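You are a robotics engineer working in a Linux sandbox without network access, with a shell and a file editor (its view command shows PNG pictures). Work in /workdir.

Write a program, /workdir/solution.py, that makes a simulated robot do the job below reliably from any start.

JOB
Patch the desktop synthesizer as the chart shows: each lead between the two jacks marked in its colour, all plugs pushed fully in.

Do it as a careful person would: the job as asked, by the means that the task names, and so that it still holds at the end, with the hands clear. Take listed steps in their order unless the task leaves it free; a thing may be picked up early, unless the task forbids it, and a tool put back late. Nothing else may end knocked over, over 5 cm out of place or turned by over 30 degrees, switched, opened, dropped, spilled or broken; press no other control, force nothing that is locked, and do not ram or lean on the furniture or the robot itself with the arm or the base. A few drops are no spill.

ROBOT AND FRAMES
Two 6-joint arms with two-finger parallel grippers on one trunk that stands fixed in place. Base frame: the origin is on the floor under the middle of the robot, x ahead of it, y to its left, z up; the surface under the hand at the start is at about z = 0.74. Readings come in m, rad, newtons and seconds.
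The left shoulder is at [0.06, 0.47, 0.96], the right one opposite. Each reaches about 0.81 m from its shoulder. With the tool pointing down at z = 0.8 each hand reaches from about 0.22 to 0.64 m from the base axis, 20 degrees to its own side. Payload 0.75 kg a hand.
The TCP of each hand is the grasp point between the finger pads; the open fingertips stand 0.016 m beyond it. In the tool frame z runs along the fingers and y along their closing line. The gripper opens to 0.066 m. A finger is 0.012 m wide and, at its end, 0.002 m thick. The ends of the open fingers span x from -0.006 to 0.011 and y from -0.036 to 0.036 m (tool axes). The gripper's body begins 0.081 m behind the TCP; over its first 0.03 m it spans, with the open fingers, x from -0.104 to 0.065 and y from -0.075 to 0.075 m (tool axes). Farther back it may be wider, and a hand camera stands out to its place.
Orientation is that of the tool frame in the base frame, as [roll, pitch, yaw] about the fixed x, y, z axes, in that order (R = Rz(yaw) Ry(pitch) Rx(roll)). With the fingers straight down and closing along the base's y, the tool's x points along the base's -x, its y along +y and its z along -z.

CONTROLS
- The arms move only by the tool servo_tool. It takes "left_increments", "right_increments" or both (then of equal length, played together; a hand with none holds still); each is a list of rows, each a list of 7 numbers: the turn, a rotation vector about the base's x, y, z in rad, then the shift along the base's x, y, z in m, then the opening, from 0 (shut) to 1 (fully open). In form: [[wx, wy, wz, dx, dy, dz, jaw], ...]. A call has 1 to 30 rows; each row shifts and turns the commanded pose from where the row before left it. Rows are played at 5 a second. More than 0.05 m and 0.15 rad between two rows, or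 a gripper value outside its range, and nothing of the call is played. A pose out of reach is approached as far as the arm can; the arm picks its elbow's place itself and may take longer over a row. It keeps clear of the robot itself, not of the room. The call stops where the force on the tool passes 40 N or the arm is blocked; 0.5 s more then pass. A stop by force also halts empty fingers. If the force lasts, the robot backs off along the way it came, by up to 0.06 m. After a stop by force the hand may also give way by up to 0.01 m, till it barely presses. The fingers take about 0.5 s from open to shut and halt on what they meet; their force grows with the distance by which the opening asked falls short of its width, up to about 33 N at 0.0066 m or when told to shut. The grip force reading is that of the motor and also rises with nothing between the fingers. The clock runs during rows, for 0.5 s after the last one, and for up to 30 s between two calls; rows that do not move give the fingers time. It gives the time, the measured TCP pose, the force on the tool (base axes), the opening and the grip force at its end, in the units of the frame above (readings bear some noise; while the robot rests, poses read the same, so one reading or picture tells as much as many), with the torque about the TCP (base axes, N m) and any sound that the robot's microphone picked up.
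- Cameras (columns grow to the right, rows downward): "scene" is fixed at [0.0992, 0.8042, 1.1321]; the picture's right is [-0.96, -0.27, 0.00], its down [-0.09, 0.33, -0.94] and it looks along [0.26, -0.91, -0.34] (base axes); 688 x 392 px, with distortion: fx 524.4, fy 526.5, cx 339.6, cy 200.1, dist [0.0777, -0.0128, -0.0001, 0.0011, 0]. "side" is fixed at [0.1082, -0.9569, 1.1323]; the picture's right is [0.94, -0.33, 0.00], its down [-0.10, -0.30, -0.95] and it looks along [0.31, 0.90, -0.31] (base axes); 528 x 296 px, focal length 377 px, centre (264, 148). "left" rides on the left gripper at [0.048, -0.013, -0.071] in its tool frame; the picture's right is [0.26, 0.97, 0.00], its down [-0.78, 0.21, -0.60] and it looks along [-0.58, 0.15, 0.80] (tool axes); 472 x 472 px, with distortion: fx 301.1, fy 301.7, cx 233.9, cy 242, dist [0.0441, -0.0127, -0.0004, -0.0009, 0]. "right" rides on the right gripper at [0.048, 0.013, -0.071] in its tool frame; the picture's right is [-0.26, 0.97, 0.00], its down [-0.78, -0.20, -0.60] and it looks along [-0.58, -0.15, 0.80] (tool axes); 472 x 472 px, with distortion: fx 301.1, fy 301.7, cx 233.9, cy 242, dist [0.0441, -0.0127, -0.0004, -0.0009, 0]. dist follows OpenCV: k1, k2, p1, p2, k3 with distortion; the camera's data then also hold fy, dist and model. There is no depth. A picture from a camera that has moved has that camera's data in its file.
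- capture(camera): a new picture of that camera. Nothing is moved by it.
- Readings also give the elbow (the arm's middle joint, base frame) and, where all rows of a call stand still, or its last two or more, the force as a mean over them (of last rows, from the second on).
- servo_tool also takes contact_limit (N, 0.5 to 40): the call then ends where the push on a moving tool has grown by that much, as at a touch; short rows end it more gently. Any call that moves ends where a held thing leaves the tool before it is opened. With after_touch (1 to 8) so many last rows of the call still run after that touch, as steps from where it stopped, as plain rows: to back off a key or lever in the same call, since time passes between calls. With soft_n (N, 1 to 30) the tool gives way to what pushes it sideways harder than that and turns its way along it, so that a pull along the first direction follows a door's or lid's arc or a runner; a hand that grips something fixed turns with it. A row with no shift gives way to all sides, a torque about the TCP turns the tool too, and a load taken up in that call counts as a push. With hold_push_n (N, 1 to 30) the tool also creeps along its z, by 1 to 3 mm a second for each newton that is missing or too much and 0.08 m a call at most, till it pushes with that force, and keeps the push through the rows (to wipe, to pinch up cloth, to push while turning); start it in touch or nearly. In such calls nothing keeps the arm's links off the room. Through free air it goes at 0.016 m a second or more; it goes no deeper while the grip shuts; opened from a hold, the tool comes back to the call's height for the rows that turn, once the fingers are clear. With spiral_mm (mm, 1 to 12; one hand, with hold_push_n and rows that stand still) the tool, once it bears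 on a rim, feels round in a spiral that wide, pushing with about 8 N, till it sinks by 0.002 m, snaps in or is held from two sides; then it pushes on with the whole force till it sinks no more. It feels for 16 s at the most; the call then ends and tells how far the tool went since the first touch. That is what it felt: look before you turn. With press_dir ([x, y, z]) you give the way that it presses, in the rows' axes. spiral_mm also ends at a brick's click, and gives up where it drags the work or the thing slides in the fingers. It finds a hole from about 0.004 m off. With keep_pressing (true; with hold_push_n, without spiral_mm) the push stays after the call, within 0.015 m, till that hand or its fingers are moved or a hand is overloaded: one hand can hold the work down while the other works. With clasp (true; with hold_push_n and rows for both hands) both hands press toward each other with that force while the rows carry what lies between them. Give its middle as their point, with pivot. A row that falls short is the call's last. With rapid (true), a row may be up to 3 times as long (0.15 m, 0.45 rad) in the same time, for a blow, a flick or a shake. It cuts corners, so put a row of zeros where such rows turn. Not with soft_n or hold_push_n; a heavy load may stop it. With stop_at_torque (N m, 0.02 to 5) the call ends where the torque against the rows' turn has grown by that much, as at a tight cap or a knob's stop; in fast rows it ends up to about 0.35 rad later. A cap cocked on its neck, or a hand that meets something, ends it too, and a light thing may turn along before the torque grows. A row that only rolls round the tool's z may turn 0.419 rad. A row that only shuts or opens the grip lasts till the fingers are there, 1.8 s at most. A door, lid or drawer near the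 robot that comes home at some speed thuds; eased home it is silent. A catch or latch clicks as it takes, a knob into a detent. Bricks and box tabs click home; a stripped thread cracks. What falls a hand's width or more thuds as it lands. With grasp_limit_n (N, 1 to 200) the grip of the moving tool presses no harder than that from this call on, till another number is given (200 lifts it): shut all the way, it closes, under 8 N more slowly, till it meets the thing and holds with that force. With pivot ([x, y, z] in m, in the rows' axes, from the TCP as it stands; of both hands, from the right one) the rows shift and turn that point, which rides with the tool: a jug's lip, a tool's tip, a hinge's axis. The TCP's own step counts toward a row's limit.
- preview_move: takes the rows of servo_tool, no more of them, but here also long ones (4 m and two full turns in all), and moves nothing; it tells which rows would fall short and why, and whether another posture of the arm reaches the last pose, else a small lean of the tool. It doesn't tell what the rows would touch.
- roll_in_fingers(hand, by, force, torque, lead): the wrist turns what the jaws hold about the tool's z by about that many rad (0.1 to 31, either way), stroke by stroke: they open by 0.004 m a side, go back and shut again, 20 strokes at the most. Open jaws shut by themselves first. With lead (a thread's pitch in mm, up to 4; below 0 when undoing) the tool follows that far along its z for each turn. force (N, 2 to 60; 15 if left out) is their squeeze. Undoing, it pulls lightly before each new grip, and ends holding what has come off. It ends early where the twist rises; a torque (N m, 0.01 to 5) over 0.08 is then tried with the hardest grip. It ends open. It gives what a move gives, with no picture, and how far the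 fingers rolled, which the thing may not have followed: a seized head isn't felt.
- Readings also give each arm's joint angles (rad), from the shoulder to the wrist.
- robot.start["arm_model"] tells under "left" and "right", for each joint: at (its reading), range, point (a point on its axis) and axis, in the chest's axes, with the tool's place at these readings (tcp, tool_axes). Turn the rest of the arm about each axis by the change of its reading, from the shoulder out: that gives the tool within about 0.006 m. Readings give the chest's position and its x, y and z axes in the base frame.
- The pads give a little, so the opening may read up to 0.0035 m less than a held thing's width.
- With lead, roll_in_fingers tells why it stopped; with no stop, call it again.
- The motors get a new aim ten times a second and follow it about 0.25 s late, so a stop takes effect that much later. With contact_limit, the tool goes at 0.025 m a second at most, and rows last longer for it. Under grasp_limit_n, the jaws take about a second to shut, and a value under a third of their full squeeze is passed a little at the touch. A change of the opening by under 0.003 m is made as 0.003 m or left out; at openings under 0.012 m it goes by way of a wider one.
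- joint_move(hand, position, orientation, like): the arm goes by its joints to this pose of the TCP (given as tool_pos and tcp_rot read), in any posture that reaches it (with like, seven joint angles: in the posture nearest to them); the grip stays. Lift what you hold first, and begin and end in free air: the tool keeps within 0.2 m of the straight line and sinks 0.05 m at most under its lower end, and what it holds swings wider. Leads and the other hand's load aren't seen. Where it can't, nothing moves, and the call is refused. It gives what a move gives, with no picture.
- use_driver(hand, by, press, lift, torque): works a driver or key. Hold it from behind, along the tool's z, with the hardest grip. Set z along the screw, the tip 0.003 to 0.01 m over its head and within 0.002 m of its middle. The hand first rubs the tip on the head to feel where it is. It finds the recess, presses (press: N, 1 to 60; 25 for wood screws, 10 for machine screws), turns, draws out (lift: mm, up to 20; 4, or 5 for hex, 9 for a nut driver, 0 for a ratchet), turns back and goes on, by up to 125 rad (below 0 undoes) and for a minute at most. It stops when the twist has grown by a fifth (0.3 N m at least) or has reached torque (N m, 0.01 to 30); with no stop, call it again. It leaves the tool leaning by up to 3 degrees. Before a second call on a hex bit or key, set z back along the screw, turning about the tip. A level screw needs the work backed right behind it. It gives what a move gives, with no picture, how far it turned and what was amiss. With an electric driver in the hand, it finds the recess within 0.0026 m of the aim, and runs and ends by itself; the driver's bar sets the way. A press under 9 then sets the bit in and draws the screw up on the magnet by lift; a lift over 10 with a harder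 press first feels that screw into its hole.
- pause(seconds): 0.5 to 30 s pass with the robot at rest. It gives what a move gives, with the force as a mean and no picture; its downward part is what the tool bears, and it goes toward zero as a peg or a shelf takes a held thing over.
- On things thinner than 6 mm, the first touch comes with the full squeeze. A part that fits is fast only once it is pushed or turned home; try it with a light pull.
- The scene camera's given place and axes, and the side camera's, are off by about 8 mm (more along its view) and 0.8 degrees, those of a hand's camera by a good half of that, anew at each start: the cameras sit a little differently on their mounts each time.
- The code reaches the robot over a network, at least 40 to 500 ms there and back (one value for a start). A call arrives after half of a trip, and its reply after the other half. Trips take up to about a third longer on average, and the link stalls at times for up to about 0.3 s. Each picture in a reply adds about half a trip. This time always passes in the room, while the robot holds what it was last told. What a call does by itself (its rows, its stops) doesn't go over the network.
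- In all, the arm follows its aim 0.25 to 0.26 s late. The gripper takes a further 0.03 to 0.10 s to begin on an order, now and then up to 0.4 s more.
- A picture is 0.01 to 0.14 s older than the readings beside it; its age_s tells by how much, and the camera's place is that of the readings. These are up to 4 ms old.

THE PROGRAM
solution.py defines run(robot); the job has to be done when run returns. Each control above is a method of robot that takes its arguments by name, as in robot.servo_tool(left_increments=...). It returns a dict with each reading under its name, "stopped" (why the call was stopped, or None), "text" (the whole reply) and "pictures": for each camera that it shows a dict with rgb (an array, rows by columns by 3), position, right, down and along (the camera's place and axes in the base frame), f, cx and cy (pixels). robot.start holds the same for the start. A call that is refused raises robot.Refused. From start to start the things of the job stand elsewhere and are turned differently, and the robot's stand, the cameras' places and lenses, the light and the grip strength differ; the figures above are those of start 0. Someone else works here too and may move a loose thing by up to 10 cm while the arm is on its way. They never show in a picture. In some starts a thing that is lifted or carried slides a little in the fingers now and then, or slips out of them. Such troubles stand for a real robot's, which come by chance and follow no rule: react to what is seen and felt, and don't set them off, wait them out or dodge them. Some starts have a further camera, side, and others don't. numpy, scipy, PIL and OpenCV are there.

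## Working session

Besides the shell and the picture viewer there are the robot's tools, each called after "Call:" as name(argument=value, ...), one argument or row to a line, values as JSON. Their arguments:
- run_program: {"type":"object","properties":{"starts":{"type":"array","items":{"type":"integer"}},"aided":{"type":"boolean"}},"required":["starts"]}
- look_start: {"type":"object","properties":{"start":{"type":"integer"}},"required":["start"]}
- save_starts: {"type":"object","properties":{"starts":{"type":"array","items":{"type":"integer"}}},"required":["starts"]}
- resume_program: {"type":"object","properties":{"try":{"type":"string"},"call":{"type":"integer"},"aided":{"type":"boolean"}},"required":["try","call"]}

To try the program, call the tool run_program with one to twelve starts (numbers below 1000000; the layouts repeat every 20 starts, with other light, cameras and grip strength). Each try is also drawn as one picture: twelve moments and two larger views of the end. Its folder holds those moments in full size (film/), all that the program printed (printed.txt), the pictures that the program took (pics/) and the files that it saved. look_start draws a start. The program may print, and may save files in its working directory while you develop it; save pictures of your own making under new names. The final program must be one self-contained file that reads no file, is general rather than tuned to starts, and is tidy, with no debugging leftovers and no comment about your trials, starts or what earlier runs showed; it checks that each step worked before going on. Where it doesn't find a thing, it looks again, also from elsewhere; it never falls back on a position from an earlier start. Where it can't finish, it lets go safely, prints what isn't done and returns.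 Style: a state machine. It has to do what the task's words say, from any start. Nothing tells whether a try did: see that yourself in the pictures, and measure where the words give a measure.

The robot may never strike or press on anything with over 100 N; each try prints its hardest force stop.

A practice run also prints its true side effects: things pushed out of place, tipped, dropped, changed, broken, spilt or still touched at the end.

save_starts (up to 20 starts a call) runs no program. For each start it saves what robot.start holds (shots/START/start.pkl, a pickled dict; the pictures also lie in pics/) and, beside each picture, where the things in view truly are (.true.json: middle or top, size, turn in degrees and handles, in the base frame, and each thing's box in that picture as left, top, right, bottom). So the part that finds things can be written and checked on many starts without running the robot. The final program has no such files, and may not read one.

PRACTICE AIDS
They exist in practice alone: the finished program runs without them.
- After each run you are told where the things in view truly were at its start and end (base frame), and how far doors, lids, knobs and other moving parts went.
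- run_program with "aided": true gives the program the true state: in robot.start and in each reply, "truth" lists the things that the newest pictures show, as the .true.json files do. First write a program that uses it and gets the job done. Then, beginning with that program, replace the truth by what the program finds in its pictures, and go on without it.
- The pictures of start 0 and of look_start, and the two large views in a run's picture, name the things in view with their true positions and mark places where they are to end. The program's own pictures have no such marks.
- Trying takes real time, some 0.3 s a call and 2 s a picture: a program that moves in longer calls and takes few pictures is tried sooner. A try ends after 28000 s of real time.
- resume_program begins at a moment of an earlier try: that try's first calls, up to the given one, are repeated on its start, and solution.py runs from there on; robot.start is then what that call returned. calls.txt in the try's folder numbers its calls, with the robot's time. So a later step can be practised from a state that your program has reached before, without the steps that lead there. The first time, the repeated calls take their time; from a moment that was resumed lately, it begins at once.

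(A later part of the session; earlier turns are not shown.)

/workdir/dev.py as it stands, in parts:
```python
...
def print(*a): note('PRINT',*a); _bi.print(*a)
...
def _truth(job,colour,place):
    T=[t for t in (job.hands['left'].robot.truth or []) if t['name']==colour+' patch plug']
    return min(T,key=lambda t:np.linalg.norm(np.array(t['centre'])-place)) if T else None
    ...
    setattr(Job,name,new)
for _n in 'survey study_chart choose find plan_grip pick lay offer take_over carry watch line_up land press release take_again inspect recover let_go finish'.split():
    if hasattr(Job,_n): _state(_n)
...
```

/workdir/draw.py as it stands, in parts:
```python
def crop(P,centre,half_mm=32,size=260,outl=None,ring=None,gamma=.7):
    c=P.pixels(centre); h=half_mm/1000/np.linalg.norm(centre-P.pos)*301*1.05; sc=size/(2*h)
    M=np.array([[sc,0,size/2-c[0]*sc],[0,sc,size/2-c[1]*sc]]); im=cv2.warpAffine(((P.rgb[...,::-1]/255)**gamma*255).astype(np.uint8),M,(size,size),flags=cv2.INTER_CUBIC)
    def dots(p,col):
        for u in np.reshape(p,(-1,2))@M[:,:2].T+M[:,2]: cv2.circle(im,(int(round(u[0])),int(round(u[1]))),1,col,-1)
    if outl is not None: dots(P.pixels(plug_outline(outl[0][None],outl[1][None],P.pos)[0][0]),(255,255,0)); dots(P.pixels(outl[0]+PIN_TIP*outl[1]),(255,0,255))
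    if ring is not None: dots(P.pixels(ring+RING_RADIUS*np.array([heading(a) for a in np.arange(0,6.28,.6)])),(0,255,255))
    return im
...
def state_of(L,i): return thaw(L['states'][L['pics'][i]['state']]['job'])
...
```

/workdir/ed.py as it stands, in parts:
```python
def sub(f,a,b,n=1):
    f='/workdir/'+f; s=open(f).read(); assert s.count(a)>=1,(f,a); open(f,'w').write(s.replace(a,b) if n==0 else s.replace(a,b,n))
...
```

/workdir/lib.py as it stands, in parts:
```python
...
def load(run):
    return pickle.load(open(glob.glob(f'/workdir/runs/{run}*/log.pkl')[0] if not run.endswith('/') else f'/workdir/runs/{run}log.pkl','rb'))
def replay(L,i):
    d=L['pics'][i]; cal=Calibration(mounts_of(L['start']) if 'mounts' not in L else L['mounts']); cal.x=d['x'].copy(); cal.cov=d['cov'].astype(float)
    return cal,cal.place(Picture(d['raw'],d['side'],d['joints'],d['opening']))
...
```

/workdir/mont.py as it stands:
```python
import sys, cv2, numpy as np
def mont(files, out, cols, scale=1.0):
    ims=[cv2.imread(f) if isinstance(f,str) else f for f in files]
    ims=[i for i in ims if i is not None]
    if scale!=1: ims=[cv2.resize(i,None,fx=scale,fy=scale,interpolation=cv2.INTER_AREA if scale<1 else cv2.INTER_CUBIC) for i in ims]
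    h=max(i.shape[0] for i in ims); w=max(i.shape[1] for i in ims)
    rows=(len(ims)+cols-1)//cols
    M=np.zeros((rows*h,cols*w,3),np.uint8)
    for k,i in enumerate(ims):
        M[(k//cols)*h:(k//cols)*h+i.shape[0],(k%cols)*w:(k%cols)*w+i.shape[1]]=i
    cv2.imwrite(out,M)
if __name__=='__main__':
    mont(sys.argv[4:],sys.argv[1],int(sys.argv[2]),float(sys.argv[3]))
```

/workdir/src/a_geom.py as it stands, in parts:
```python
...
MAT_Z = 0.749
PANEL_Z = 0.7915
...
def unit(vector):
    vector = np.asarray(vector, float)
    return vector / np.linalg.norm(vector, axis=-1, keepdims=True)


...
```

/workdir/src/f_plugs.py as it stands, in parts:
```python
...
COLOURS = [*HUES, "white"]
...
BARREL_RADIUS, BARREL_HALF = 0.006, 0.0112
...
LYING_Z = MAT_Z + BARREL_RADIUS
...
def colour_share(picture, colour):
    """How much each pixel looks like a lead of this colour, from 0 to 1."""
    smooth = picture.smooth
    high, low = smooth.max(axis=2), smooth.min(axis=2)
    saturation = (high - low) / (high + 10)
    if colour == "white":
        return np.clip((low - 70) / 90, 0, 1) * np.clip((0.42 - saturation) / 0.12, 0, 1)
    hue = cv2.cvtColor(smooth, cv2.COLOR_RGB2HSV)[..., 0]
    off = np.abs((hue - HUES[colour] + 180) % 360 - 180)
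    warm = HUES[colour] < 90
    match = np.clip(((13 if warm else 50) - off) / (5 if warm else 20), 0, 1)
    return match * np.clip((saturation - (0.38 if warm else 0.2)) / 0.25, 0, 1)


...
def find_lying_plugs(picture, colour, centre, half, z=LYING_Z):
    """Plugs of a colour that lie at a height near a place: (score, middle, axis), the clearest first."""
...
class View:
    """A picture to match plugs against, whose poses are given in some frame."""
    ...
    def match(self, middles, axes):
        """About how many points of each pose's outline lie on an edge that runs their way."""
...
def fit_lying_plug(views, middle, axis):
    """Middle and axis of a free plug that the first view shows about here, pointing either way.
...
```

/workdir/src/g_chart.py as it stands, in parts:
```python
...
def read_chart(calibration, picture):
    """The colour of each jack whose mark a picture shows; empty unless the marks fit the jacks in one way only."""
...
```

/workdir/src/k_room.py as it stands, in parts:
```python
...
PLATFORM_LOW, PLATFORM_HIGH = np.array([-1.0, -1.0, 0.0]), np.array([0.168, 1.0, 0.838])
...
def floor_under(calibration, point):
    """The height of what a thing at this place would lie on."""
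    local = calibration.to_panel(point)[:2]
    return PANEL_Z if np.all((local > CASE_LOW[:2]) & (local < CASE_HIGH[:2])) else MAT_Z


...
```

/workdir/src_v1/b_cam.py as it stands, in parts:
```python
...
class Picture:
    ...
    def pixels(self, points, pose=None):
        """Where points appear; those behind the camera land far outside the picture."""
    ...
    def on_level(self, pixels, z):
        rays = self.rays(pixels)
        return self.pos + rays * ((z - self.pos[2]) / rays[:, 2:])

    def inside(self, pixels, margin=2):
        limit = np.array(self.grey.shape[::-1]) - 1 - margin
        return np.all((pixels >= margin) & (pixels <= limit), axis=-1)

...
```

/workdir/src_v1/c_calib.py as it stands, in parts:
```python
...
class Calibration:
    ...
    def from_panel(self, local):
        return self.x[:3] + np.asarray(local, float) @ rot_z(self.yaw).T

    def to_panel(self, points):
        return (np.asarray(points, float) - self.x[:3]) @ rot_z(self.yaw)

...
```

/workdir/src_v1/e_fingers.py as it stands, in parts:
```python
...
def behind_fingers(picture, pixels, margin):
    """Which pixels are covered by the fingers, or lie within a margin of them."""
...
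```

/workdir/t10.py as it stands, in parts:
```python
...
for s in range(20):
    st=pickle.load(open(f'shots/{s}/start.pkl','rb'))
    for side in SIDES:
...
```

```bash
cd /workdir && cat src/n_plan.py; cat lib.py draw.py show.py summ.py out.sh ed.py
```

```text
# --------------------------------------------------------------------------
# Choosing grips, ways in and the order of work
# --------------------------------------------------------------------------

Plug = namedtuple("Plug", "colour middle axis")
# at: where along the plug the fingers close; swing: the angle from the fingers to its axis, toward the camera.
Grip = namedtuple("Grip", "side at swing twist")
WayIn = namedtuple("WayIn", "side azimuth cost blockers")

ON_BARREL, ON_PIN = -0.005, 0.021
PICK_OPENING, RELEASE_OPENING = 0.03, 0.022
# With this swing a plug can be taken from the mat, the hand leaning over its cable, and be put in upright.
SWING = 0.86
PASSING_COST = 2.5


def held_with(grip, colour=None):
    """The plug in tool axes, as a grip is meant to hold it."""
    axis = np.array([np.sin(grip.swing), 0.0, np.cos(grip.swing)])
    return Plug(colour, PAD - grip.at * axis, axis)


def swing_of(held):
    return np.arctan2(held.axis[0], held.axis[2])


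def gripped_width(grip):
    return 2 * (PIN_RADIUS if grip.at == ON_PIN else BARREL_RADIUS)


def pose_on(plug, grip, roll=0.0, level=None):
    """Tool pose of a grip on a plug; the closing line is rolled about the plug from a given one, or from level."""
    axis = rot_z(grip.twist) @ plug.axis
    closing = turn(roll * axis) @ (np.sign(grip.swing) * unit(np.cross(axis, UP)) if level is None else level)
    rot = np.column_stack([np.cross(closing, axis), closing, axis]) @ rot_y(-grip.swing)
    return plug.middle + grip.at * plug.axis - rot @ PAD, rot


def pick_pose(calibration, plug, grip):
    """Tool pose of a grip on a lying plug, with the fingertips just clear of what it lies on."""
    pose = pose_on(plug, grip)
    lowest = placed(finger_points(PICK_OPENING), pose)[:, 2].min()
    return shifted(pose, max(0.0, floor_under(calibration, plug.middle) + 0.001 - lowest) * UP)


def pick_cost(hand, plug, grip, seated):
    """How awkward it is to take or lay a plug with this grip; infinite if it can't be done."""
    pose = pick_pose(hand.calibration, plug, grip)
    q = hand.posture(pose)
    if q is None or hand.posture(shifted(pose, 0.03 * UP)) is None:
        return np.inf
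    body = placed(BODY_POINTS, pose)
    body = min(room_gap(hand.calibration, body, seated), body[:, 2].min() - MAT_Z)
    fingers = room_gap(hand.calibration, placed(finger_points(PICK_OPENING), shifted(pose, 0.008 * UP)), seated)
    if body < 0.006 or fingers < 0.002:
        return np.inf
    return hand.strain(q) + np.exp((0.006 - body) / 0.006) + np.exp((0.002 - fingers) / 0.005) + 20 * grip.twist ** 2


def is_ready(grip, side):
    """Whether a plug held with this grip can be put in by the hand of this side."""
    return grip[:3] == (side, ON_BARREL, SWING)


def is_passed(grip, side):
    """Whether it gets there from hand to hand: that hand always takes the barrel, the other one the pin."""
    return not is_ready(grip, side) and (grip.side == side) == (grip.at == ON_BARREL)


def grip_choices(hands, plug, side, seated):
    """The grips by which a lying plug can come to be put in by the hand of this side, each with its cost."""
    other = OTHER[side]
    choices = [(0.0, Grip(side, ON_BARREL, SWING, twist)) for twist in (0.0, 0.12, -0.12, 0.24, -0.24)]
    for sign in (1, -1):
        choices += [(PASSING_COST + abs(swing - 1.85), Grip(other, ON_PIN, sign * swing, 0.0)) for swing in (1.57, 1.85, 2.15)]
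        for swing in (0.95, 1.25, 1.57, 1.9):
            choices += [(2 * PASSING_COST + abs(swing - 1.25), Grip(side, ON_BARREL, sign * swing, 0.0)),
                        (4 * PASSING_COST + abs(swing - 1.25), Grip(other, ON_BARREL, sign * swing, 0.0))]
    choices = [(cost + pick_cost(hands[grip.side], plug, grip, seated), grip) for cost, grip in choices]
    return [(cost, grip) for cost, grip in choices if cost < np.inf]


def upright_pose(held, tip, azimuth):
    """Tool pose that has a held plug upright, with its pin's tip at a place."""
    rot = leaning(azimuth, swing_of(held))
    return tip - rot @ (held.middle + PIN_TIP * held.axis), rot


def ways_in(hand, jack, held):
    """Every way for a hand to bring a plug into a jack, with the jacks whose plugs would be in the way."""
    ways, calibration = [], hand.calibration
    for azimuth in INWARD[hand.side] * np.arange(-0.6, 2.0, 0.1):
        home = upright_pose(held, calibration.jack(jack) - HOME_DEPTH * UP, azimuth)
        postures = [hand.posture(pose) for pose in (home, shifted(home, 0.04 * UP))]
        if any(q is None for q in postures):
            continue
        body, fingers = placed(BODY_POINTS, home), placed(finger_points(RELEASE_OPENING), home)
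        gap = room_gap(calibration, body)
        if gap < 0.005 or room_gap(calibration, fingers) < 0.002:
            continue
        between_fingers = placed(SHUT_FINGERS * [1, 0, 1], home)
        gaps = post_gaps(calibration.to_panel(np.vstack([body, fingers, between_fingers])), JACKS, BARREL_RADIUS, SEATED_HEIGHT)
        blockers = {other: 3 * np.exp((0.003 - gap) / 0.003) for other, gap in zip(JACKS, gaps) if other != jack}
        bend = min(q[4] for q in postures)
        cost = 2 * hand.strain(postures[0]) + ((bend - 0.6) / 0.4) ** 2 + np.exp((0.005 - gap) / 0.006) + 0.6 * abs(azimuth)
        ways.append(WayIn(hand.side, azimuth, cost, blockers))
    return ways


def next_jack(calibration, ways, patch, seated, lying):
    """The jack to fill next, so that the whole rest of the job goes most easily.

    ways holds the ways into each jack that is still to be filled. A lead that is begun is best
    finished at once, and leads that lie nearer the synthesizer are best taken before those beyond.
    """
    jacks = list(ways)
    stages = np.arange(2 ** len(jacks))
    filled = {jack: np.full(len(stages), jack in seated) for jack in patch}
    filled.update({jack: (stages >> k) % 2 == 1 for k, jack in enumerate(jacks)})
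    ends_in = {colour: sum(1 * filled[jack] for jack in patch if patch[jack] == colour) for colour in COLOURS}
    across = {colour: np.mean([calibration.to_panel(plug.middle)[1] for plug in plugs]) for colour, plugs in lying.items() if plugs}
    costs = []
    for jack in jacks:
        colour = patch[jack]
        cost = np.min([way.cost + sum(way.blockers[other] * filled[other] for other in patch if other != jack)
                       for way in ways[jack]], axis=0)
        for other in set(COLOURS) - {colour}:
            cost += 1.0 * (ends_in[other] == 1)
            if colour in across and other in across and 0 < across[other] / across[colour] < 1:
                cost += 0.3 * (ends_in[other] == 0)
        if colour in across:
            cost += 1.0 * (ends_in[colour] == 0) * abs(across[colour] - grid_place(jack)[1])
        costs.append(cost)
    rest = np.zeros(len(stages))
    for stage in stages[-2::-1]:
        totals = [np.inf if stage >> k & 1 else cost[stage] + rest[stage | 1 << k] for k, cost in enumerate(costs)]
        rest[stage] = min(totals)
    return jacks[int(np.argmin(totals))]


# --------------------------------------------------------------------------
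# Choosing where the hands meet, watch and lay down
# --------------------------------------------------------------------------

Meeting = namedtuple("Meeting", "pose grip roll")   # the giver's pose, and how the taker grips
STAND_OFF = 0.035


def taking_pose(held, giver_pose, grip, roll):
    """Tool pose of a grip on a plug that the other hand holds."""
    plug = Plug(held.colour, placed(held.middle, giver_pose), giver_pose[1] @ held.axis)
    return pose_on(plug, grip, roll, giver_pose[1][:, 1])


def takings(held, giver_grip):
    """The grips with which the other hand can take a held plug without touching the giver: (cost, grip, roll)."""
    side = OTHER[giver_grip.side]
    grips = ([Grip(side, ON_BARREL, SWING, 0.0)] if giver_grip.at == ON_PIN
             else [Grip(side, ON_PIN, swing, 0.0) for swing in (1.85, -1.85, 2.15, -2.15)])
    giver_fingers = finger_points(RELEASE_OPENING)
    found = []
    for grip, roll in itertools.product(grips, np.arange(-np.pi, np.pi, np.pi / 12)):
        pose = taking_pose(held, (np.zeros(3), np.eye(3)), grip, roll)
        body, fingers = placed(BODY_POINTS, pose), placed(finger_points(RELEASE_OPENING), pose)
        tips = cdist(fingers, giver_fingers).min()
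        bodies = min(cdist(body, np.vstack([BODY_POINTS, giver_fingers])).min(), cdist(fingers, BODY_POINTS).min())
        if abs(np.sin(roll)) > 0.6 and tips > 0.005 and bodies > 0.03:
            found.append((np.cos(roll) ** 2 + 2 * np.exp((0.005 - tips) / 0.003) + np.exp((0.03 - bodies) / 0.015), grip, roll))
    return found


def best_meeting(giver, taker, held, giver_grip, anchor):
    """Where to pass a plug from hand to hand, in the air before the synthesizer; anchor is the lead's other end."""

    def effort(hand, pose):
        q = hand.posture(pose)
        if q is None or placed(BODY_POINTS, pose)[:, 2].min() < TRAVEL_Z - 0.03:
            return np.inf
        return hand.strain(q) + 0.15 * np.abs(q - hand.joints)[3:].sum()

    offers = []
    for y, azimuth, lean, spin in itertools.product((-0.06, 0.0, 0.06), np.arange(0.3, 2.2, 0.45), np.arange(0.2, 1.3, 0.25),
                                                    np.arange(-np.pi, np.pi, np.pi / 8)):
        middle = np.array([max(giver.calibration.centre[0] - 0.11, 0.29), y, TRAVEL_Z + 0.01])
        rot = leaning(INWARD[giver.side] * azimuth, lean) @ rot_z(spin)
        pose = middle - rot @ held.middle, rot
        cable = 1 + rot @ held.axis @ unit(anchor - middle + 0.3 * UP) + np.exp((np.linalg.norm(anchor - middle) - 0.33) / 0.04)
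        offers.append((effort(giver, pose) + cable, pose))
    least, best, options = np.inf, None, takings(held, giver_grip)
    for offer, pose in sorted(offers, key=lambda entry: entry[0]):
        for cost, grip, roll in options:
            if offer + cost < least:
                taking = taking_pose(held, pose, grip, roll)
                cost += offer + (effort(taker, taking) + effort(taker, drawn_back(taking, 3 * STAND_OFF))) / 2
                if cost < least:
                    least, best = cost, Meeting(pose, grip, roll)
    if best is None:
        raise Trouble(f"there is no way to pass the {held.colour} plug to the {taker.side} hand")
    return best


def laying_place(hand, grip, colour, anchor, seated, avoid):
    """Where to lay a held plug on the mat: in the open, within its cable's reach, and away from the places to avoid."""
    calibration = hand.calibration
    spots = [(-0.115, y) for y in np.arange(-0.3, 0.31, 0.03)] + [(x, y) for x in (-0.06, 0.0) for y in (-0.28, -0.23, 0.23, 0.28)]
    best = (np.inf, None)
    for spot, yaw in itertools.product(spots, np.arange(-np.pi, np.pi, np.pi / 8)):
        laid = Plug(colour, calibration.from_panel([*spot, LYING_Z - PANEL_Z]), heading(yaw))
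        span = np.linalg.norm(anchor - laid.middle)
        crowding = sum(4 * np.exp(-(np.linalg.norm(place - laid.middle) / 0.06) ** 2) for place in avoid)
        cost = crowding + np.exp((span - 0.3) / 0.015) + unit(anchor - laid.middle) @ laid.axis - 4 * min(abs(spot[1]), 0.23)
        if cost < best[0]:
            best = min(best, (cost + pick_cost(hand, laid, grip, seated), laid), key=lambda entry: entry[0])
    if best[1] is None:
        raise Trouble(f"there is no place to lay the {colour} plug")
    return best[1]


def orbit_pose(hand, plug, seated):
    """A pose from which a hand that looks at a plug sees it from another side; None if there is none."""
    calibration, (pos, rot) = hand.calibration, hand.pose()
    views = []
    for angle in (0.6, -0.6, 0.4, -0.4):
        change = turn(angle * unit(plug.axis * [1, 1, 0]))
        pose = plug.middle + change @ (pos - plug.middle), change @ rot
        q = hand.posture(pose)
        if q is not None and room_gap(calibration, placed(np.vstack([BODY_POINTS, finger_points(FULL_OPENING)]), pose), seated) > 0.01:
            sight = np.linspace(plug.middle, placed(calibration.camera_in_tool(hand.side)[0], pose), 40)
            views.append((hand.strain(q) - 3 * abs(angle) + 3 * (room_gap(calibration, sight, seated) < 0.005), angle, pose))
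    return min(views)[2] if views else None


def sight_gap(calibration, eye, target, seated):
    """How near a line of sight passes to the seated plugs."""
    return min(post_gaps(calibration.to_panel(np.linspace(target, eye, 40)), seated, BARREL_RADIUS, 0.04), default=1.0)


def watch_poses(watcher, holder_pose, holder_q, jack, seated):
    """Poses from which one hand sees from the side how the other meets a jack, the best first."""
    calibration, ring = watcher.calibration, watcher.calibration.jack(jack)
    facing, inward = azimuth_of(holder_pose[1]), INWARD[watcher.side]
    views = []
    for angle, lean, distance in itertools.product(np.arange(1.2, 2.55, 0.1), (0.45, 0.6, 0.75, 0.9), (0.18, 0.21, 0.24, 0.28, 0.33)):
        pose = watcher.pose_to_see(ring + 0.015 * UP, leaning(facing + inward * angle, lean), distance)
        q = watcher.posture(pose)
        if q is None:
            continue
        apart = arms_gap(watcher.side, q, holder_q)
        if apart < 0.04 or room_gap(calibration, placed(np.vstack([BODY_POINTS, finger_points(FULL_OPENING)]), pose)) < 0.045:
            continue
        eye = placed(calibration.camera_in_tool(watcher.side)[0], pose)
        hidden = np.clip(1 - sight_gap(calibration, eye, ring, seated) / 0.014, 0, 1)
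        views.append((watcher.strain(q) + 4 * hidden + ((angle - 1.95) / 0.35) ** 2 + ((lean - 0.75) / 0.3) ** 2 + distance / 0.08, angle, pose))
    views.sort(key=lambda view: view[0])
    unlike = []
    for _, angle, pose in views:
        if all(abs(angle - other) > 0.15 for other, _ in unlike):
            unlike.append((angle, pose))
    return [pose for _, pose in unlike]
import glob,pickle
for _f in sorted(glob.glob('/workdir/src/[a-y]_*.py')): exec(compile(open(_f).read(),_f,'exec'))
np.set_printoptions(precision=4, suppress=True, linewidth=170)
from mont import mont
def rpy(r): return Rotation.from_euler('xyz', r).as_matrix()
def q6(r,side): return np.delete(np.array(r[side+'_joint angles']),2)
def mounts_of(st):
    m={}
    for side in SIDES:
        p=Picture(st['pictures'][side]); R=rpy(st[side+'_tcp_rot']); m[side]=(R.T@(p.pos-st[side+'_tool_pos']),R.T@p.rot)
    return m
def pic_of(cal,raw,r,side):
    p=Picture(raw,side,q6(r,side),r[side+'_opening']); cal.moved(side,p.joints); return cal.place(p)
def load(run):
    return pickle.load(open(glob.glob(f'/workdir/runs/{run}*/log.pkl')[0] if not run.endswith('/') else f'/workdir/runs/{run}log.pkl','rb'))
def replay(L,i):
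    d=L['pics'][i]; cal=Calibration(mounts_of(L['start']) if 'mounts' not in L else L['mounts']); cal.x=d['x'].copy(); cal.cov=d['cov'].astype(float)
    return cal,cal.place(Picture(d['raw'],d['side'],d['joints'],d['opening']))
exec(open('/workdir/draw.py').read())
def crop(P,centre,half_mm=32,size=260,outl=None,ring=None,gamma=.7):
    c=P.pixels(centre); h=half_mm/1000/np.linalg.norm(centre-P.pos)*301*1.05; sc=size/(2*h)
    M=np.array([[sc,0,size/2-c[0]*sc],[0,sc,size/2-c[1]*sc]]); im=cv2.warpAffine(((P.rgb[...,::-1]/255)**gamma*255).astype(np.uint8),M,(size,size),flags=cv2.INTER_CUBIC)
    def dots(p,col):
        for u in np.reshape(p,(-1,2))@M[:,:2].T+M[:,2]: cv2.circle(im,(int(round(u[0])),int(round(u[1]))),1,col,-1)
    if outl is not None: dots(P.pixels(plug_outline(outl[0][None],outl[1][None],P.pos)[0][0]),(255,255,0)); dots(P.pixels(outl[0]+PIN_TIP*outl[1]),(255,0,255))
    if ring is not None: dots(P.pixels(ring+RING_RADIUS*np.array([heading(a) for a in np.arange(0,6.28,.6)])),(0,255,255))
    return im
def thaw(x):
    k=x[0]
    if k=='NT': return globals()[x[1]](*[thaw(v) for v in x[2]])
    if k=='CT': return Counter(x[1])
    if k=='D': return {thaw(a):thaw(b) for a,b in x[1]}
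    if k in 'LTS': return dict(L=list,T=tuple,S=set)[k](thaw(v) for v in x[1])
    return x[1]
def state_of(L,i): return thaw(L['states'][L['pics'][i]['state']]['job'])
def pair_of(L,i):
    J=state_of(L,i); cal,B=replay(L,i+1); A=cal.place(replay(L,i)[1]); track_panel(cal,B,[j for j in JACKS if j not in J['seated']]); cal.place(A); return J,cal,A,B
from lib import *
import sys
L=load(sys.argv[1]); I=[int(a) for a in sys.argv[4:]]
ims=[]
for i in I:
    im=np.ascontiguousarray(L['pics'][i]['raw']['rgb'][:,:,::-1]).astype(np.uint8); cv2.putText(im,f"{i} {L['pics'][i]['tag']}",(5,im.shape[0]-8),0,.7,(255,0,255),2); ims.append(im)
mont(ims,'v/a.png',int(sys.argv[2]),float(sys.argv[3]))
import sys,re,glob
for d in sorted(glob.glob(f'/workdir/runs/{sys.argv[1]}*/')):
    if len(sys.argv)>2 and d.rstrip('/').split('start')[-1] not in sys.argv[2:]: continue
    out=[]; cur=None
    try: lines=open(d+'out.txt').read().split('\n')
    except Exception: print(d,'no out'); continue
    for l in lines:
        m=re.match(r'\[(\d+) p(-?\d+)\] (.*)',l)
        if not m:
            if l.strip(): out.append(l[:150])
            continue
        t=m[3].strip(); s=re.match(r'#(\d+) (\w+) ?(.*)',t)
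        if s:
            n=s[2]
            if n=='find':
                w=s[3].split(); key=w[0][:2]+w[1][1]+w[2][0]
                out.append((f'| {key}#{s[1]}' if key!=cur else 'F')); cur=key
            elif n=='pick':
                w=s[3].split(); out.append(w[0][0]+('' if w[2]=='sw0.86' and w[1]=='at-0.005' else ('pin' if w[1]=='at0.021' else 'bar')+w[2][2:])+('' if w[3]=='tw0.0' else w[3]))
            elif n in('land','line_up','watch','carry','offer'): out.append(dict(land='L',line_up='u',watch='w',carry='c',offer='O')[n])
            elif n in('lay','take_again','inspect','let_go'): out.append(n.upper())
        elif t.startswith('push') and '!' in t: out.append('%dN!'%max(int(x) for x in re.findall(r'/(\d+)\(',t)))
        elif t.startswith('push') and n=='press': out.append('NOSNAP')
        elif t.startswith('standing'): out.append('s'+t.split(')')[1].split()[0].replace('np.float64(',''))
        elif t.startswith(('PRINT','STOP','DEVERR','Traceback')): out.append(f'<<{m[1]} p{m[2]} {t[:110].replace("PRINT Trouble: ","")}>>')
        elif t.startswith('END'): out.append('|| '+t)
    s=' '.join(out).replace(' c w u L ',' ').replace(' c w u ',' cwu ')
    print(d.split('/')[-2],s,'\n')
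sed 's/np.float64//g; s/array//g; s/\[ */[/g; s/  */ /g' runs/$1/out.txt | grep -v 'stops so far' | grep -E "${2:-.}" | cut -c1-${3:-330}
def sub(f,a,b,n=1):
    f='/workdir/'+f; s=open(f).read(); assert s.count(a)>=1,(f,a); open(f,'w').write(s.replace(a,b) if n==0 else s.replace(a,b,n))
def cut(f,a,b,new):
    f='/workdir/'+f; s=open(f).read(); i=s.index(a); j=s.index(b,i) if b else len(s); open(f,'w').write(s[:i]+new+s[j:])
```

```bash
cd /workdir && python3 summ.py 020; sh out.sh 020_start3 'find|PRINT|lying' 200 | sed -n 1,80p
```

```text
020_start0 | gr31#3 l 11N! s-0.2 | gr21#13 ltw0.12 cwu w u L 9N! s0.4 | wh51#25 l cwu L 11N! s-0.1 | wh32#39 lpin1.85 O 6N! s-0.1 | re11#51 l 7N! s-0.4 | re01#61 ltw0.12 L 9N! s-0.0 | ye41#72 r cwu u L 6N! s-0.3 | ye02#83 rbar-1.57 O O 8N! s-0.1 | or52#97 r 8N! s-0.1 | or42#107 r L 9N! s-0.5 | bl30#118 r 9N! s1.6 | bl12#128 rpin1.57 O 10N! s-0.0 INSPECT || END 12 t 948.7 real 2220 

020_start1 | re01#3 l 7N! s1.1 | re11#13 l 9N! s1.0 | ye41#23 r 25N! s0.3 | ye02#33 rpin1.57 O 17N! s-0.2 | bl30#45 r L 11N! s-0.2 | bl12#56 rtw-0.12 26N! s0.5 | gr31#66 l 9N! s0.1 | gr21#76 ltw0.12 L 10N! s-0.3 | wh51#87 rbar1.57 F r F r F r F lpin1.85 O <<480 p155 the white plug was missed>> LAY | wh32#107 l 16N! s3.9 TAKE_AGAIN 15N! s4.2 TAKE_AGAIN 15N! s4.9 TAKE_AGAIN 15N! s4.6 TAKE_AGAIN L 11N! s3.0 TAKE_AGAIN c <<684 p200 STOP stopped in row 3 (left hand): the force on the tool passed its limit at 40 N (the readings are from after>> <<684 p200 the left hand was held back: stopped in row 3 (left hand): the force on the tool passed its lim>> LAY F ltw-0.12 23N! s-1.3 | wh51#160 lpin1.85 O L 9N! s1.0 | or52#173 r L 9N! s-1.6 | or42#184 rtw-0.12 F rpin1.57 O 8N! s0.3 INSPECT || END 12 t 1795.4 real 3753 

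020_start11 | re11#3 l 9N! s-0.3 | re01#13 ltw0.12 10N! s-0.4 | ye41#23 r 26N! s0.0 | ye02#33 rpin1.57 O 10N! s-0.3 | bl30#45 r cwu c O O cwu w u L 21N! s1.4 | bl12#65 r L 9N! s0.4 | gr21#76 lpin1.85 O cwu w u L 26N! s-0.2 | gr31#90 lpin1.57 O L L 18N! s1.8 | wh32#104 lpin1.85 O 27N! s1.6 | wh51#116 lpin1.57 O cwu w u L L 18N! s0.1 | or52#131 r 23N! s-0.1 | or42#141 r cwu w u L 9N! s-0.2 INSPECT || END 12 t 1449.3 real 3183 

020_start13 | re01#3 l 10N! s0.2 | re11#13 l 9N! s1.3 | ye41#23 r L L 18N! s1.3 | ye02#35 rpin1.57 O 8N! s-0.1 | bl30#47 r 7N! s0.3 | bl12#57 rtw-0.12 7N! s0.2 | gr21#67 lpin1.85 O 18N! s-0.3 | gr31#79 lpin-1.57 F lpin1.57 O cwu w u w u L L L w u L L L 10N! s1.2 | wh51#105 lpin1.85 O cwu w u L 7N! s-0.3 | wh32#119 l 11N! s-0.1 | or52#129 r 16N! s-0.4 | or42#139 r cwu w u L 10N! s-0.0 INSPECT || END 12 t 1238.8 real 2766 

020_start15 | re01#3 l L 8N! s1.3 | re11#14 l L L 12N! s1.2 | bl30#26 r 11N! s1.2 | bl12#36 rtw-0.12 9N! s-0.3 | gr21#46 l L L w u L L L w u L 10N! s-0.1 | gr31#66 ltw0.24 9N! s1.1 | wh51#76 l 9N! s-0.1 | wh32#86 lpin1.85 O 10N! s-0.3 | ye41#98 r 10N! s-0.1 | ye02#108 rpin1.85 O 7N! s-0.3 | or52#120 r 23N! s-0.3 | or42#130 r NOSNAP s-0.2 INSPECT || END 12 t 1119.7 real 2555 

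020_start3 | re01#3 l 8N! s0.1 | re11#13 l L L 11N! s1.3 | ye41#25 r 12N! s-0.6 | ye02#35 rpin1.57 O <<165 p52 the yellow plug was missed>> LAY F rpin-1.85 <<186 p55 the yellow plug was missed>> F rpin1.85 <<198 p58 STOP stopped in row 3 (right hand): the held thing left the tool; the commanded pose is now the measured one>> <<198 p58 the right hand was held back: stopped in row 3 (right hand): the held thing left the tool; the >> F rpin1.57 <<211 p61 the yellow plug was missed>> F rpin1.85 F rpin-1.57 O 8N! s0.2 | bl30#73 r 9N! s0.9 | bl12#83 rtw-0.24 13N! s0.7 | gr21#93 l 10N! s-0.0 | gr31#103 ltw0.12 8N! s1.0 | wh51#113 <<436 p133 the white plug can't be gripped where it lies>> F <<452 p140 the white plug can't be gripped where it lies>> F lpin-1.57 F <<520 p168 the white plug can't be gripped where it lies>> F <<536 p175 the white plug can't be gripped where it lies>> F <<573 p192 no free white plug was found>> | or52#135 rpin1.85 O 9N! s-0.4 | or42#147 r F rtw-0.24 9N! s-0.6 | wh32#160 <<714 p238 no free white plug was found>> F <<752 p254 no free white plug was found>> F <<790 p270 no free white plug was found>> F <<828 p286 no free white plug was found>> F <<866 p302 no free white plug was found>> INSPECT <<878 p306 PRINT Not done: no white plug is in the jack of column 4, row 3.>> <<878 p306 PRINT Not done: no white plug is in the jack of column 6, row 2.>> || END 10 t 1459.4 real 2617 

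[21 p8] #3 find red (0, 1) left az0.0 t38
[25 p10] lying [61, 63] [-118. 263. -37.] yaw-179 dip0 moved [-1.2 -0.2 -0.7] err[1. 3. -1.] Tdip0
[25 p10] lying [65, 61] [-117. 298. -37.] yaw-179 dip-1 moved [-1.3 0.3 -0.6] err[1. 3. -1.] Tdip0
[27 p11] lying [65] [-117. 262. -37.] yaw-178 dip0 moved [0.3 -0.6 -0.1] err[2. 3. -1.] Tdip0
[55 p19] #13 find red (1, 1) left az-0.1 t93
[59 p21] lying [68, 58] [-114. 302. -34.] yaw150 dip1 moved [0.8 -0.9 1.9] err[0. 2. 2.] Tdip0
[61 p22] lying [66] [-114. 303. -35.] yaw149 dip1 moved [1.3 -0.1 -0.2] err[1. 3. 2.] Tdip0
[105 p34] #25 find yellow (4, 1) right az0.2 t169
[110 p36] lying [74, 62] [-114. -191. -34.] yaw-179 dip0 moved [0.4 -0.5 2.8] err[9. 5. 3.] Tdip0
[110 p36] lying [74, 65] [-114. -226. -34.] yaw-179 dip0 moved [1.1 -0.2 1.9] err[10. 5. 2.] Tdip0
[112 p37] lying [71] [-114. -227. -35.] yaw-179 dip0 moved [0.6 -0.3 -0.1] err[10. 4. 2.] Tdip0
[144 p45] #35 find yellow (0, 2) left az0.0 t233
[148 p47] lying [77, 73] [-117. -179. -35.] yaw-175 dip3 moved [0.7 -0.8 1.6] err[7. 2. 2.] Tdip0
[150 p48] lying [73] [-118. -179. -34.] yaw-173 dip3 moved [0.6 -0.2 0.4] err[6. 2. 2.] Tdip0
[165 p52] PRINT Trouble: the yellow plug was missed
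[175 p52] #43 find yellow (0, 2) left az0.0 t296
[179 p54] lying [84, 78] [-4. -238. -36.] yaw-74 dip3 moved [-0.1 0.7 0.7] err[5. 6. 1.] Tdip2
[181 p55] lying [74] [-4. -239. -36.] yaw-75 dip3 moved [-0.5 1. 0.1] err[6. 5. 1.] Tdip2
[186 p55] PRINT Trouble: the yellow plug was missed
[188 p55] #48 find yellow (0, 2) left az0.0 t323
[192 p57] lying [76, 72] [-15. -240. -36.] yaw-78 dip3 moved [0.6 1.2 0.9] err[5. 5. 1.] Tdip3
[194 p58] lying [73] [-16. -241. -35.] yaw-79 dip3 moved [-0.3 0.6 0.6] err[4. 4. 2.] Tdip3
[198 p58] PRINT Trouble: the right hand was held back: stopped in row 3 (right hand): the held thing left the tool; the commanded pose is now the measured one
[200 p58] #53 find yellow (0, 2) left az0.0 t346
[204 p60] lying [83, 76] [-14. -241. -36.] yaw-79 dip3 moved [0.9 1.2 0.3] err[6. 5. 0.] Tdip3
[206 p61] lying [75] [-16. -241. -36.] yaw-78 dip3 moved [-0.6 0.6 0.4] err[4. 5. 1.] Tdip3
[211 p61] PRINT Trouble: the yellow plug was missed
[213 p61] #58 find yellow (0, 2) left az0.0 t374
[217 p63] lying [82, 77] [-16. -241. -35.] yaw-79 dip4 moved [-0.3 1.4 1.3] err[6. 5. 0.] Tdip4
[217 p63] lying [39, 41] [-18. -231. -40.] yaw100 dip-25 moved [1.7 0.9 -3.2] err[4. 15. -4.] Tdip4
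[219 p64] #61 find yellow (0, 2) left az0.0 t390
[223 p66] lying [81, 74] [-16. -241. -35.] yaw-79 dip5 moved [-0.3 1.2 1.3] err[6. 5. 0.] Tdip4
[225 p67] lying [79] [-16. -244. -36.] yaw-80 dip4 moved [-0.7 1.5 -0.3] err[6. 3. 0.] Tdip4
[270 p81] #73 find blue (3, 0) right az-0.0 t478
[275 p83] lying [67, 63] [-116. -332. -34.] yaw-178 dip-1 moved [0.4 -0. 2.1] 
[275 p83] lying [68, 66] [-116. -367. -35.] yaw-179 dip0 moved [0.9 0.2 1.5] 
[277 p84] lying [65] [-116. -333. -34.] yaw-178 dip-1 moved [0.4 -0.3 -0.1] 
[307 p92] #83 find blue (1, 2) right az0.5 t537
[311 p94] lying [54, 53] [-23. -287. -36.] yaw-134 dip-1 moved [1.7 1.3 0.3] 
[313 p95] lying [75] [-24. -288. -36.] yaw-133 dip-1 moved [0.3 -0.1 -0. ] 
[346 p103] #93 find green (2, 1) left az0.0 t596
[351 p105] lying [67, 63] [-118. 333. -36.] yaw-179 dip-0 moved [-0.2 -0.1 0.4] err[0. 4. 0.] Tdip0
[351 p105] lying [64, 69] [-118. 368. -36.] yaw-180 dip-1 moved [-0.8 0. 0.9] err[-0. 4. 1.] Tdip0
[353 p106] lying [62] [-118. 333. -36.] yaw-178 dip-0 moved [0.3 -0.2 -0.1] err[1. 3. 0.] Tdip0
[382 p114] #103 find green (3, 1) left az-0.2 t656
[386 p116] lying [67, 58] [-80. 314. -35.] yaw121 dip6 moved [0.3 -0.2 1.7] err[0. 1. 1.] Tdip10
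[388 p117] lying [66] [-78. 314. -35.] yaw120 dip6 moved [0.4 -0.3 -0.1] err[2. 2. 1.] Tdip10
[419 p125] #113 find white (5, 1) right az0.1 t719
[430 p130] lying [0, 0] [149. -470. -37.] yaw-45 dip-0 moved [0. -0. -0.] err[277. -657. -0.] Tdip0
[436 p133] lying [26, 18] [-212. -400. -27.] yaw-89 dip0 moved [1.6 7.2 9.4] err[-85. -592. 9.] Tdip0
[436 p133] PRINT Trouble: the white plug can't be gripped where it lies
[438 p133] #117 find white (5, 1) right az0.1 t748
[446 p137] lying [0, 0] [99. -615. -37.] yaw-48 dip-0 moved [0. -0. -0.] err[230. -803. -0.] Tdip0
[452 p140] lying [23, 23] [-210. -208. -22.] yaw-90 dip1 moved [7.7 10.4 14.5] err[-86. -401. 14.] Tdip0
[452 p140] PRINT Trouble: the white plug can't be gripped where it lies
[454 p140] #121 find white (5, 1) right az0.1 t769
[464 p145] lying [0, 0] [149. -467. -37.] yaw-48 dip-0 moved [0. -0. -0.] err[277. -654. -0.] Tdip0
[470 p148] lying [0, 0] [97. -615. -37.] yaw-51 dip-0 moved [0. -0. -0.] err[228. -803. -0.] Tdip0
[478 p152] lying [37] [91. 165. -40.] yaw27 dip-1 moved [-3.8 0.4 -3.7] err[210. -23. -4.] Tdip0
[481 p153] lying [21] [82. 173. -40.] yaw-178 dip-2 moved [-8.9 7.3 0.3] err[202. -16. -4.] Tdip0
[481 p153] #124 find white (5, 1) right az0.1 t814
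[520 p168] lying [26, 21] [-217. -407. -40.] yaw-89 dip-0 moved [-2.5 -2.1 -3. ] err[-89. -599. -3.] Tdip0
[520 p168] PRINT Trouble: the white plug can't be gripped where it lies
[522 p168] #128 find white (5, 1) right az0.1 t892
[530 p172] lying [0, 0] [94. -614. -37.] yaw-51 dip-0 moved [0. -0. -0.] err[225. -802. -0.] Tdip0
[536 p175] lying [22, 27] [-223. -231. -49.] yaw-89 dip-0 moved [-4.2 -7.5 -12.5] err[-97. -423. -12.] Tdip0
[536 p175] PRINT Trouble: the white plug can't be gripped where it lies
[538 p175] #132 find white (5, 1) right az0.1 t914
[548 p180] lying [0, 0] [146. -470. -36.] yaw-45 dip-0 moved [0. -0. -0.] err[275. -658. -0.] Tdip0
[552 p182] lying [0, 0] [98. -614. -36.] yaw-48 dip-0 moved [0. -0. -0.] err[228. -802. -0.] Tdip0
[573 p192] PRINT Trouble: no free white plug was found
[575 p192] #135 find orange (5, 2) right az0.2 t968
[580 p194] lying [85, 76] [-158. -297. -37.] yaw-77 dip1 moved [-0.6 0.6 -0.6] err[6. 3. -1.] Tdip0
[582 p195] lying [73] [-160. -297. -36.] yaw-77 dip1 moved [-0.1 1.2 1.1] err[4. 3. 0.] Tdip0
[635 p209] #147 find orange (4, 2) right az0.2 t1070
[640 p211] lying [26, 24] [-42. -168. 4.] yaw87 dip-3 moved [-6.6 16.6 40.4] err[4. -35. -6.] Tdip89
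[640 p211] lying [20, 27] [-36. -149. 18.] yaw79 dip-15 moved [1.3 11.5 11.9] err[10. -16. 8.] Tdip89
[640 p211] lying [47, 12] [-42. -203. -34.] yaw72 dip-25 moved [-1. 1.3 2.5] err[4. -70. -44.] Tdip89
[643 p212] #150 find orange (4, 2) right az0.2 t1090
[647 p214] lying [60, 68] [-91. -48. -34.] yaw64 dip18 moved [0.7 -3.5 2.7] err[3. 1. 1.] Tdip18
```

```bash
cd /workdir && cat > t50.py <<'E'
from lib import *
L=load('020_start3/')
for i in [3,126,127,128,129,130,131,132,133,162,163,164]:
    cal,P=replay(L,i); 
    for y in (.1925,.2275):
        m=cal.from_panel([-.118,y,LYING_Z-PANEL_Z]); px=P.pixels(m)
        if P.inside(px,10):
            f=find_lying_plugs(P,'white',m,.02)
            print(i,L['pics'][i]['tag'],P.side,px.round(),P.smooth[int(px[1]),int(px[0])].round(),[round(s[0],2) for s in f], 'mat',P.smooth[int(px[1])+40,int(px[0])].round(), np.percentile(P.grey,[5,50,95,99.5]).round())
E
python3 t50.py; python3 show.py 020_start3/ 3 0.8 3 126 127 128 129 130
```

```text
3 survey left [91. 83.] [154. 150. 140.] [np.float64(0.62)] mat [59. 56. 49.] [ 22.  63.  91. 168.]
3 survey left [151. 100.] [152. 147. 137.] [np.float64(0.57), np.float64(0.56)] mat [39. 34. 26.] [ 22.  63.  91. 168.]
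```

View /workdir/v/a.png

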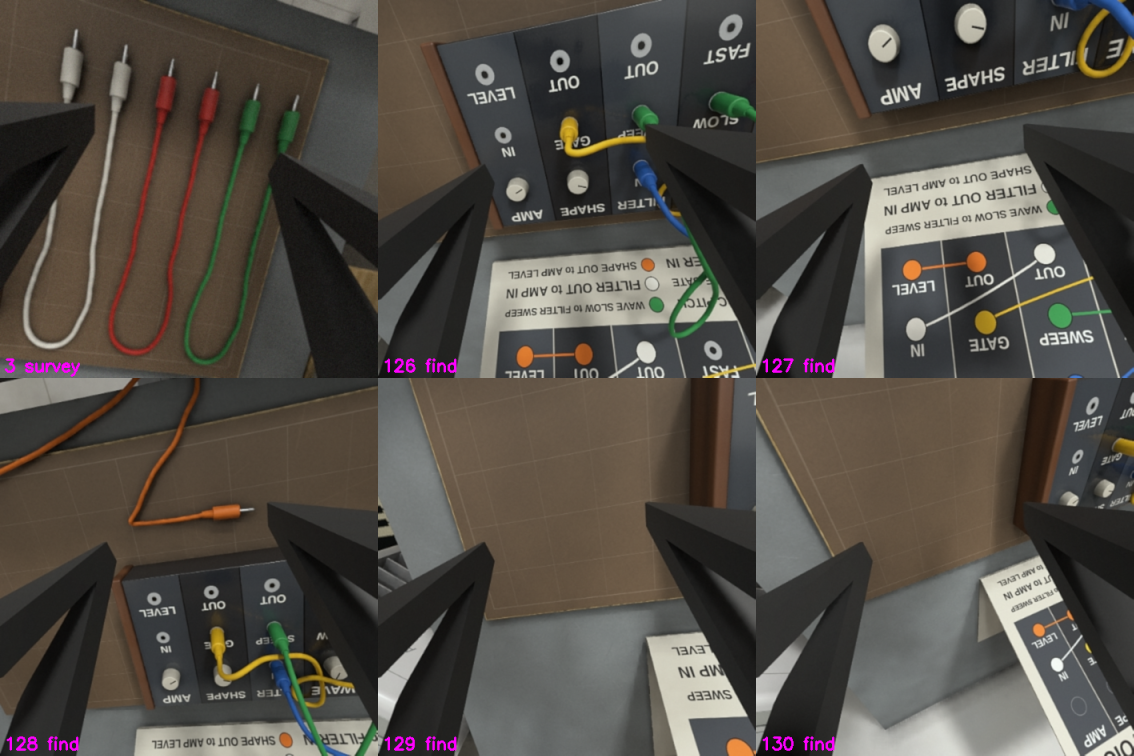

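```bash
cd /workdir && ls runs | tr '\n' ' '; cat > t51.py <<'E'
from lib import *
ims=[]
for s in range(20):
    st=pickle.load(open(f'shots/{s}/start.pkl','rb'))
    im=np.ascontiguousarray(np.asarray(st['pictures']['scene']['rgb'],np.uint8)[120:360,60:520,::-1]); cv2.putText(im,str(s),(5,25),0,.8,(255,0,255),2); ims.append(im)
mont(ims,'v/a.png',4,0.62)
E
python3 t51.py
```

```text
002_start1 003_start1 003_start12 003_start7 004_start1 005_start0 005_start11 005_start13 005_start15 005_start2 005_start4 006_start11 006_start13 006_start15 006_start2 006_start4 006_start8 007_start2 008_start2 009_start2 010_start2 011_start2 012_start2 013_start2 014_start2 015_start0 016_start2 017_start0 017_start11 017_start2 018_start2 019_start0 019_start11 020_start0 020_start1 020_start11 020_start13 020_start15 020_start3 r017_start0 r017_start11 r017_start2 
```

View /workdir/v/a.png

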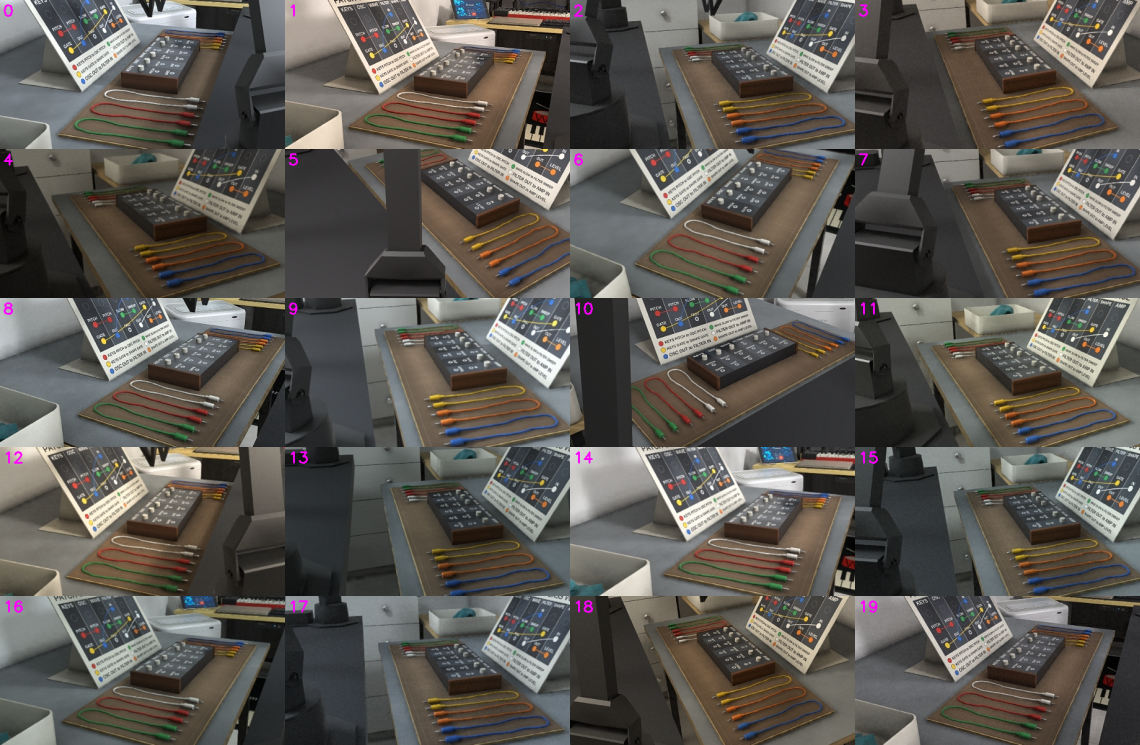

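```bash
cd /workdir && python3 - <<'E'
from ed import *
sub('src/f_plugs.py',"""        return np.clip((low - 70) / 90, 0, 1) * np.clip((0.42 - saturation) / 0.12, 0, 1)
""","""        ground = cv2.medianBlur(np.uint8(low), 91) + 5.0
        return np.clip((low / ground - 1.3) / 0.4, 0, 1) * np.clip((0.42 - saturation) / 0.12, 0, 1)
""")
E
cat > t52.py <<'E'
from lib import *
import sys,time
rows=[]
for run in sys.argv[1:]:
    L=load(run+'/')
    for i,d in enumerate(L['pics']):
        if d['tag']=='study_chart':
            cal,P=replay(L,i); print(run,i,'chart',len(read_chart(cal,P)),flush=True)
        if d['tag'] not in('find','survey') or (d['tag']=='survey' and i%4!=3): continue
        if run.endswith('start3') and i>215: continue
        cal,P=replay(L,i); J=state_of(L,i); V=View(P)
        near=P.on_level([P.centre-[0,90]],LYING_Z)[0]
        for c in COLOURS[:4]+['white']:
            T=[t for t in d['truth'] or [] if t['name']==c+' patch plug']
            got=set()
            for floor in (MAT_Z,PANEL_Z):
                for sc,m,a in find_lying_plugs(P,c,near,.2,floor+BARREL_RADIUS):
                    if floor_under(cal,m)!=floor or cal.to_panel(m)[0]>.15 or m[0]<PLATFORM_HIGH[0]: continue
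                    f=fit_lying_plug([V],m,a); o=V.match(*f)[0]
                    s=unit(m-P.pos); D=[np.linalg.norm(np.cross(np.array(t['centre'])-P.pos,s)) for t in T]
                    k=int(np.argmin(D)) if D else None
                    lab='F' if k is None or D[k]>.016 else 'S' if T[k].get('tilt',90)<20 else 'T'
                    if lab=='T': got.add(k)
                    rows.append((run,i,c,lab,sc,o,m,a))
            for k,t in enumerate(T):
                px=P.pixels(np.array(t['centre']))
                if k not in got and t.get('tilt',90)>20 and P.inside(px,25) and not behind_fingers(P,px,20) and np.abs(np.array(t['centre'])-near)[:2].max()<.17: rows.append((run,i,c,'M',0,0,np.array(t['centre']),None))
pickle.dump(rows,open(f'v/t52_{sys.argv[1]}.pkl','wb'))
E
(OMP_NUM_THREADS=1 python3 t52.py 020_start3 020_start0 020_start11 &  OMP_NUM_THREADS=1 python3 t52.py 020_start1 020_start13 020_start15; wait)
cat > t53.py <<'E'
from lib import *
rows=sum((pickle.load(open(f,'rb')) for f in glob.glob('v/t52_*.pkl')),[])
for c in COLOURS:
  for lab in 'TSFM':
    R=[r for r in rows if r[2]==c and r[3]==lab]
    if R: print(c,lab,len(R),'pattern',np.percentile([r[4] for r in R],[0,5,50,95,100]).round(2),'outline',np.percentile([r[5] for r in R],[0,5,10,50,90,95,100]).round())
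E
python3 t53.py
```

```text
020_start1 8 chart 10
020_start3 8 chart 12
020_start1 9 chart 0
020_start1 10 chart 10
020_start1 11 chart 0
020_start1 12 chart 12
020_start13 8 chart 11
020_start13 9 chart 11
020_start15 8 chart 12
020_start0 8 chart 12
020_start11 8 chart 11
020_start11 9 chart 12
red T 65 pattern [0.71 0.82 0.96 0.99 0.99] outline [33. 57. 58. 66. 71. 72. 77.]
red S 47 pattern [0.52 0.58 0.79 0.97 0.97] outline [12. 21. 26. 40. 48. 50. 52.]
red F 59 pattern [0.52 0.6  0.75 0.84 0.89] outline [15. 21. 22. 29. 39. 40. 49.]
orange T 166 pattern [0.7  0.81 0.97 1.   1.  ] outline [28. 47. 62. 72. 80. 81. 86.]
orange S 4 pattern [0.76 0.77 0.83 0.87 0.88] outline [22. 22. 23. 27. 35. 36. 37.]
orange F 256 pattern [0.51 0.55 0.6  0.81 0.94] outline [16. 24. 26. 36. 44. 47. 56.]
yellow T 65 pattern [0.65 0.77 0.96 0.99 0.99] outline [22. 62. 67. 75. 80. 81. 85.]
yellow S 42 pattern [0.61 0.63 0.8  0.97 0.97] outline [17. 26. 27. 38. 58. 60. 61.]
yellow F 231 pattern [0.51 0.59 0.72 0.85 0.94] outline [ 0. 17. 21. 30. 40. 43. 49.]
green T 91 pattern [0.54 0.87 0.97 0.99 0.99] outline [24. 53. 56. 63. 72. 74. 85.]
green S 49 pattern [0.55 0.61 0.85 0.97 0.98] outline [23. 24. 25. 39. 46. 46. 54.]
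green F 47 pattern [0.58 0.59 0.64 0.73 0.88] outline [22. 22. 22. 27. 39. 40. 41.]
white T 129 pattern [0.62 0.76 0.89 0.97 0.99] outline [15. 40. 55. 75. 85. 88. 93.]
white S 9 pattern [0.69 0.7  0.85 0.96 0.96] outline [ 0.  0. -0. 37. 52. 53. 55.]
white F 1246 pattern [0.5  0.53 0.69 0.89 0.94] outline [ 0.  0. -0. 20. 35. 44. 57.]
```

```bash
cd /workdir && cat > t54.py <<'E'
from lib import *
rows=sum((pickle.load(open(f,'rb')) for f in glob.glob('v/t52_*.pkl')),[])
Ls={}
def cr(r):
    if r[0] not in Ls: Ls[r[0]]=load(r[0]+'/')
    cal,P=replay(Ls[r[0]],r[1]); f=fit_lying_plug([View(P)],r[6],r[7]); im=crop(P,r[6],34,140,(f[0][0],f[1][0]))
    cv2.putText(im,f"{r[2][:2]} {r[3]} {r[4]:.2f} {r[5]:.0f}",(2,12),0,.45,(255,0,255),1); cv2.putText(im,f"{r[0][9:]}/{r[1]}",(2,136),0,.45,(255,0,255),1); return im
T=sorted([r for r in rows if r[3]=='T'],key=lambda r:r[5])[:24]; F=sorted([r for r in rows if r[3]=='F'],key=lambda r:-r[5])[:24]
mont([cr(r) for r in T+F],'v/a.png',8,1.0)
E
python3 t54.py
```

```text
(no output)
```

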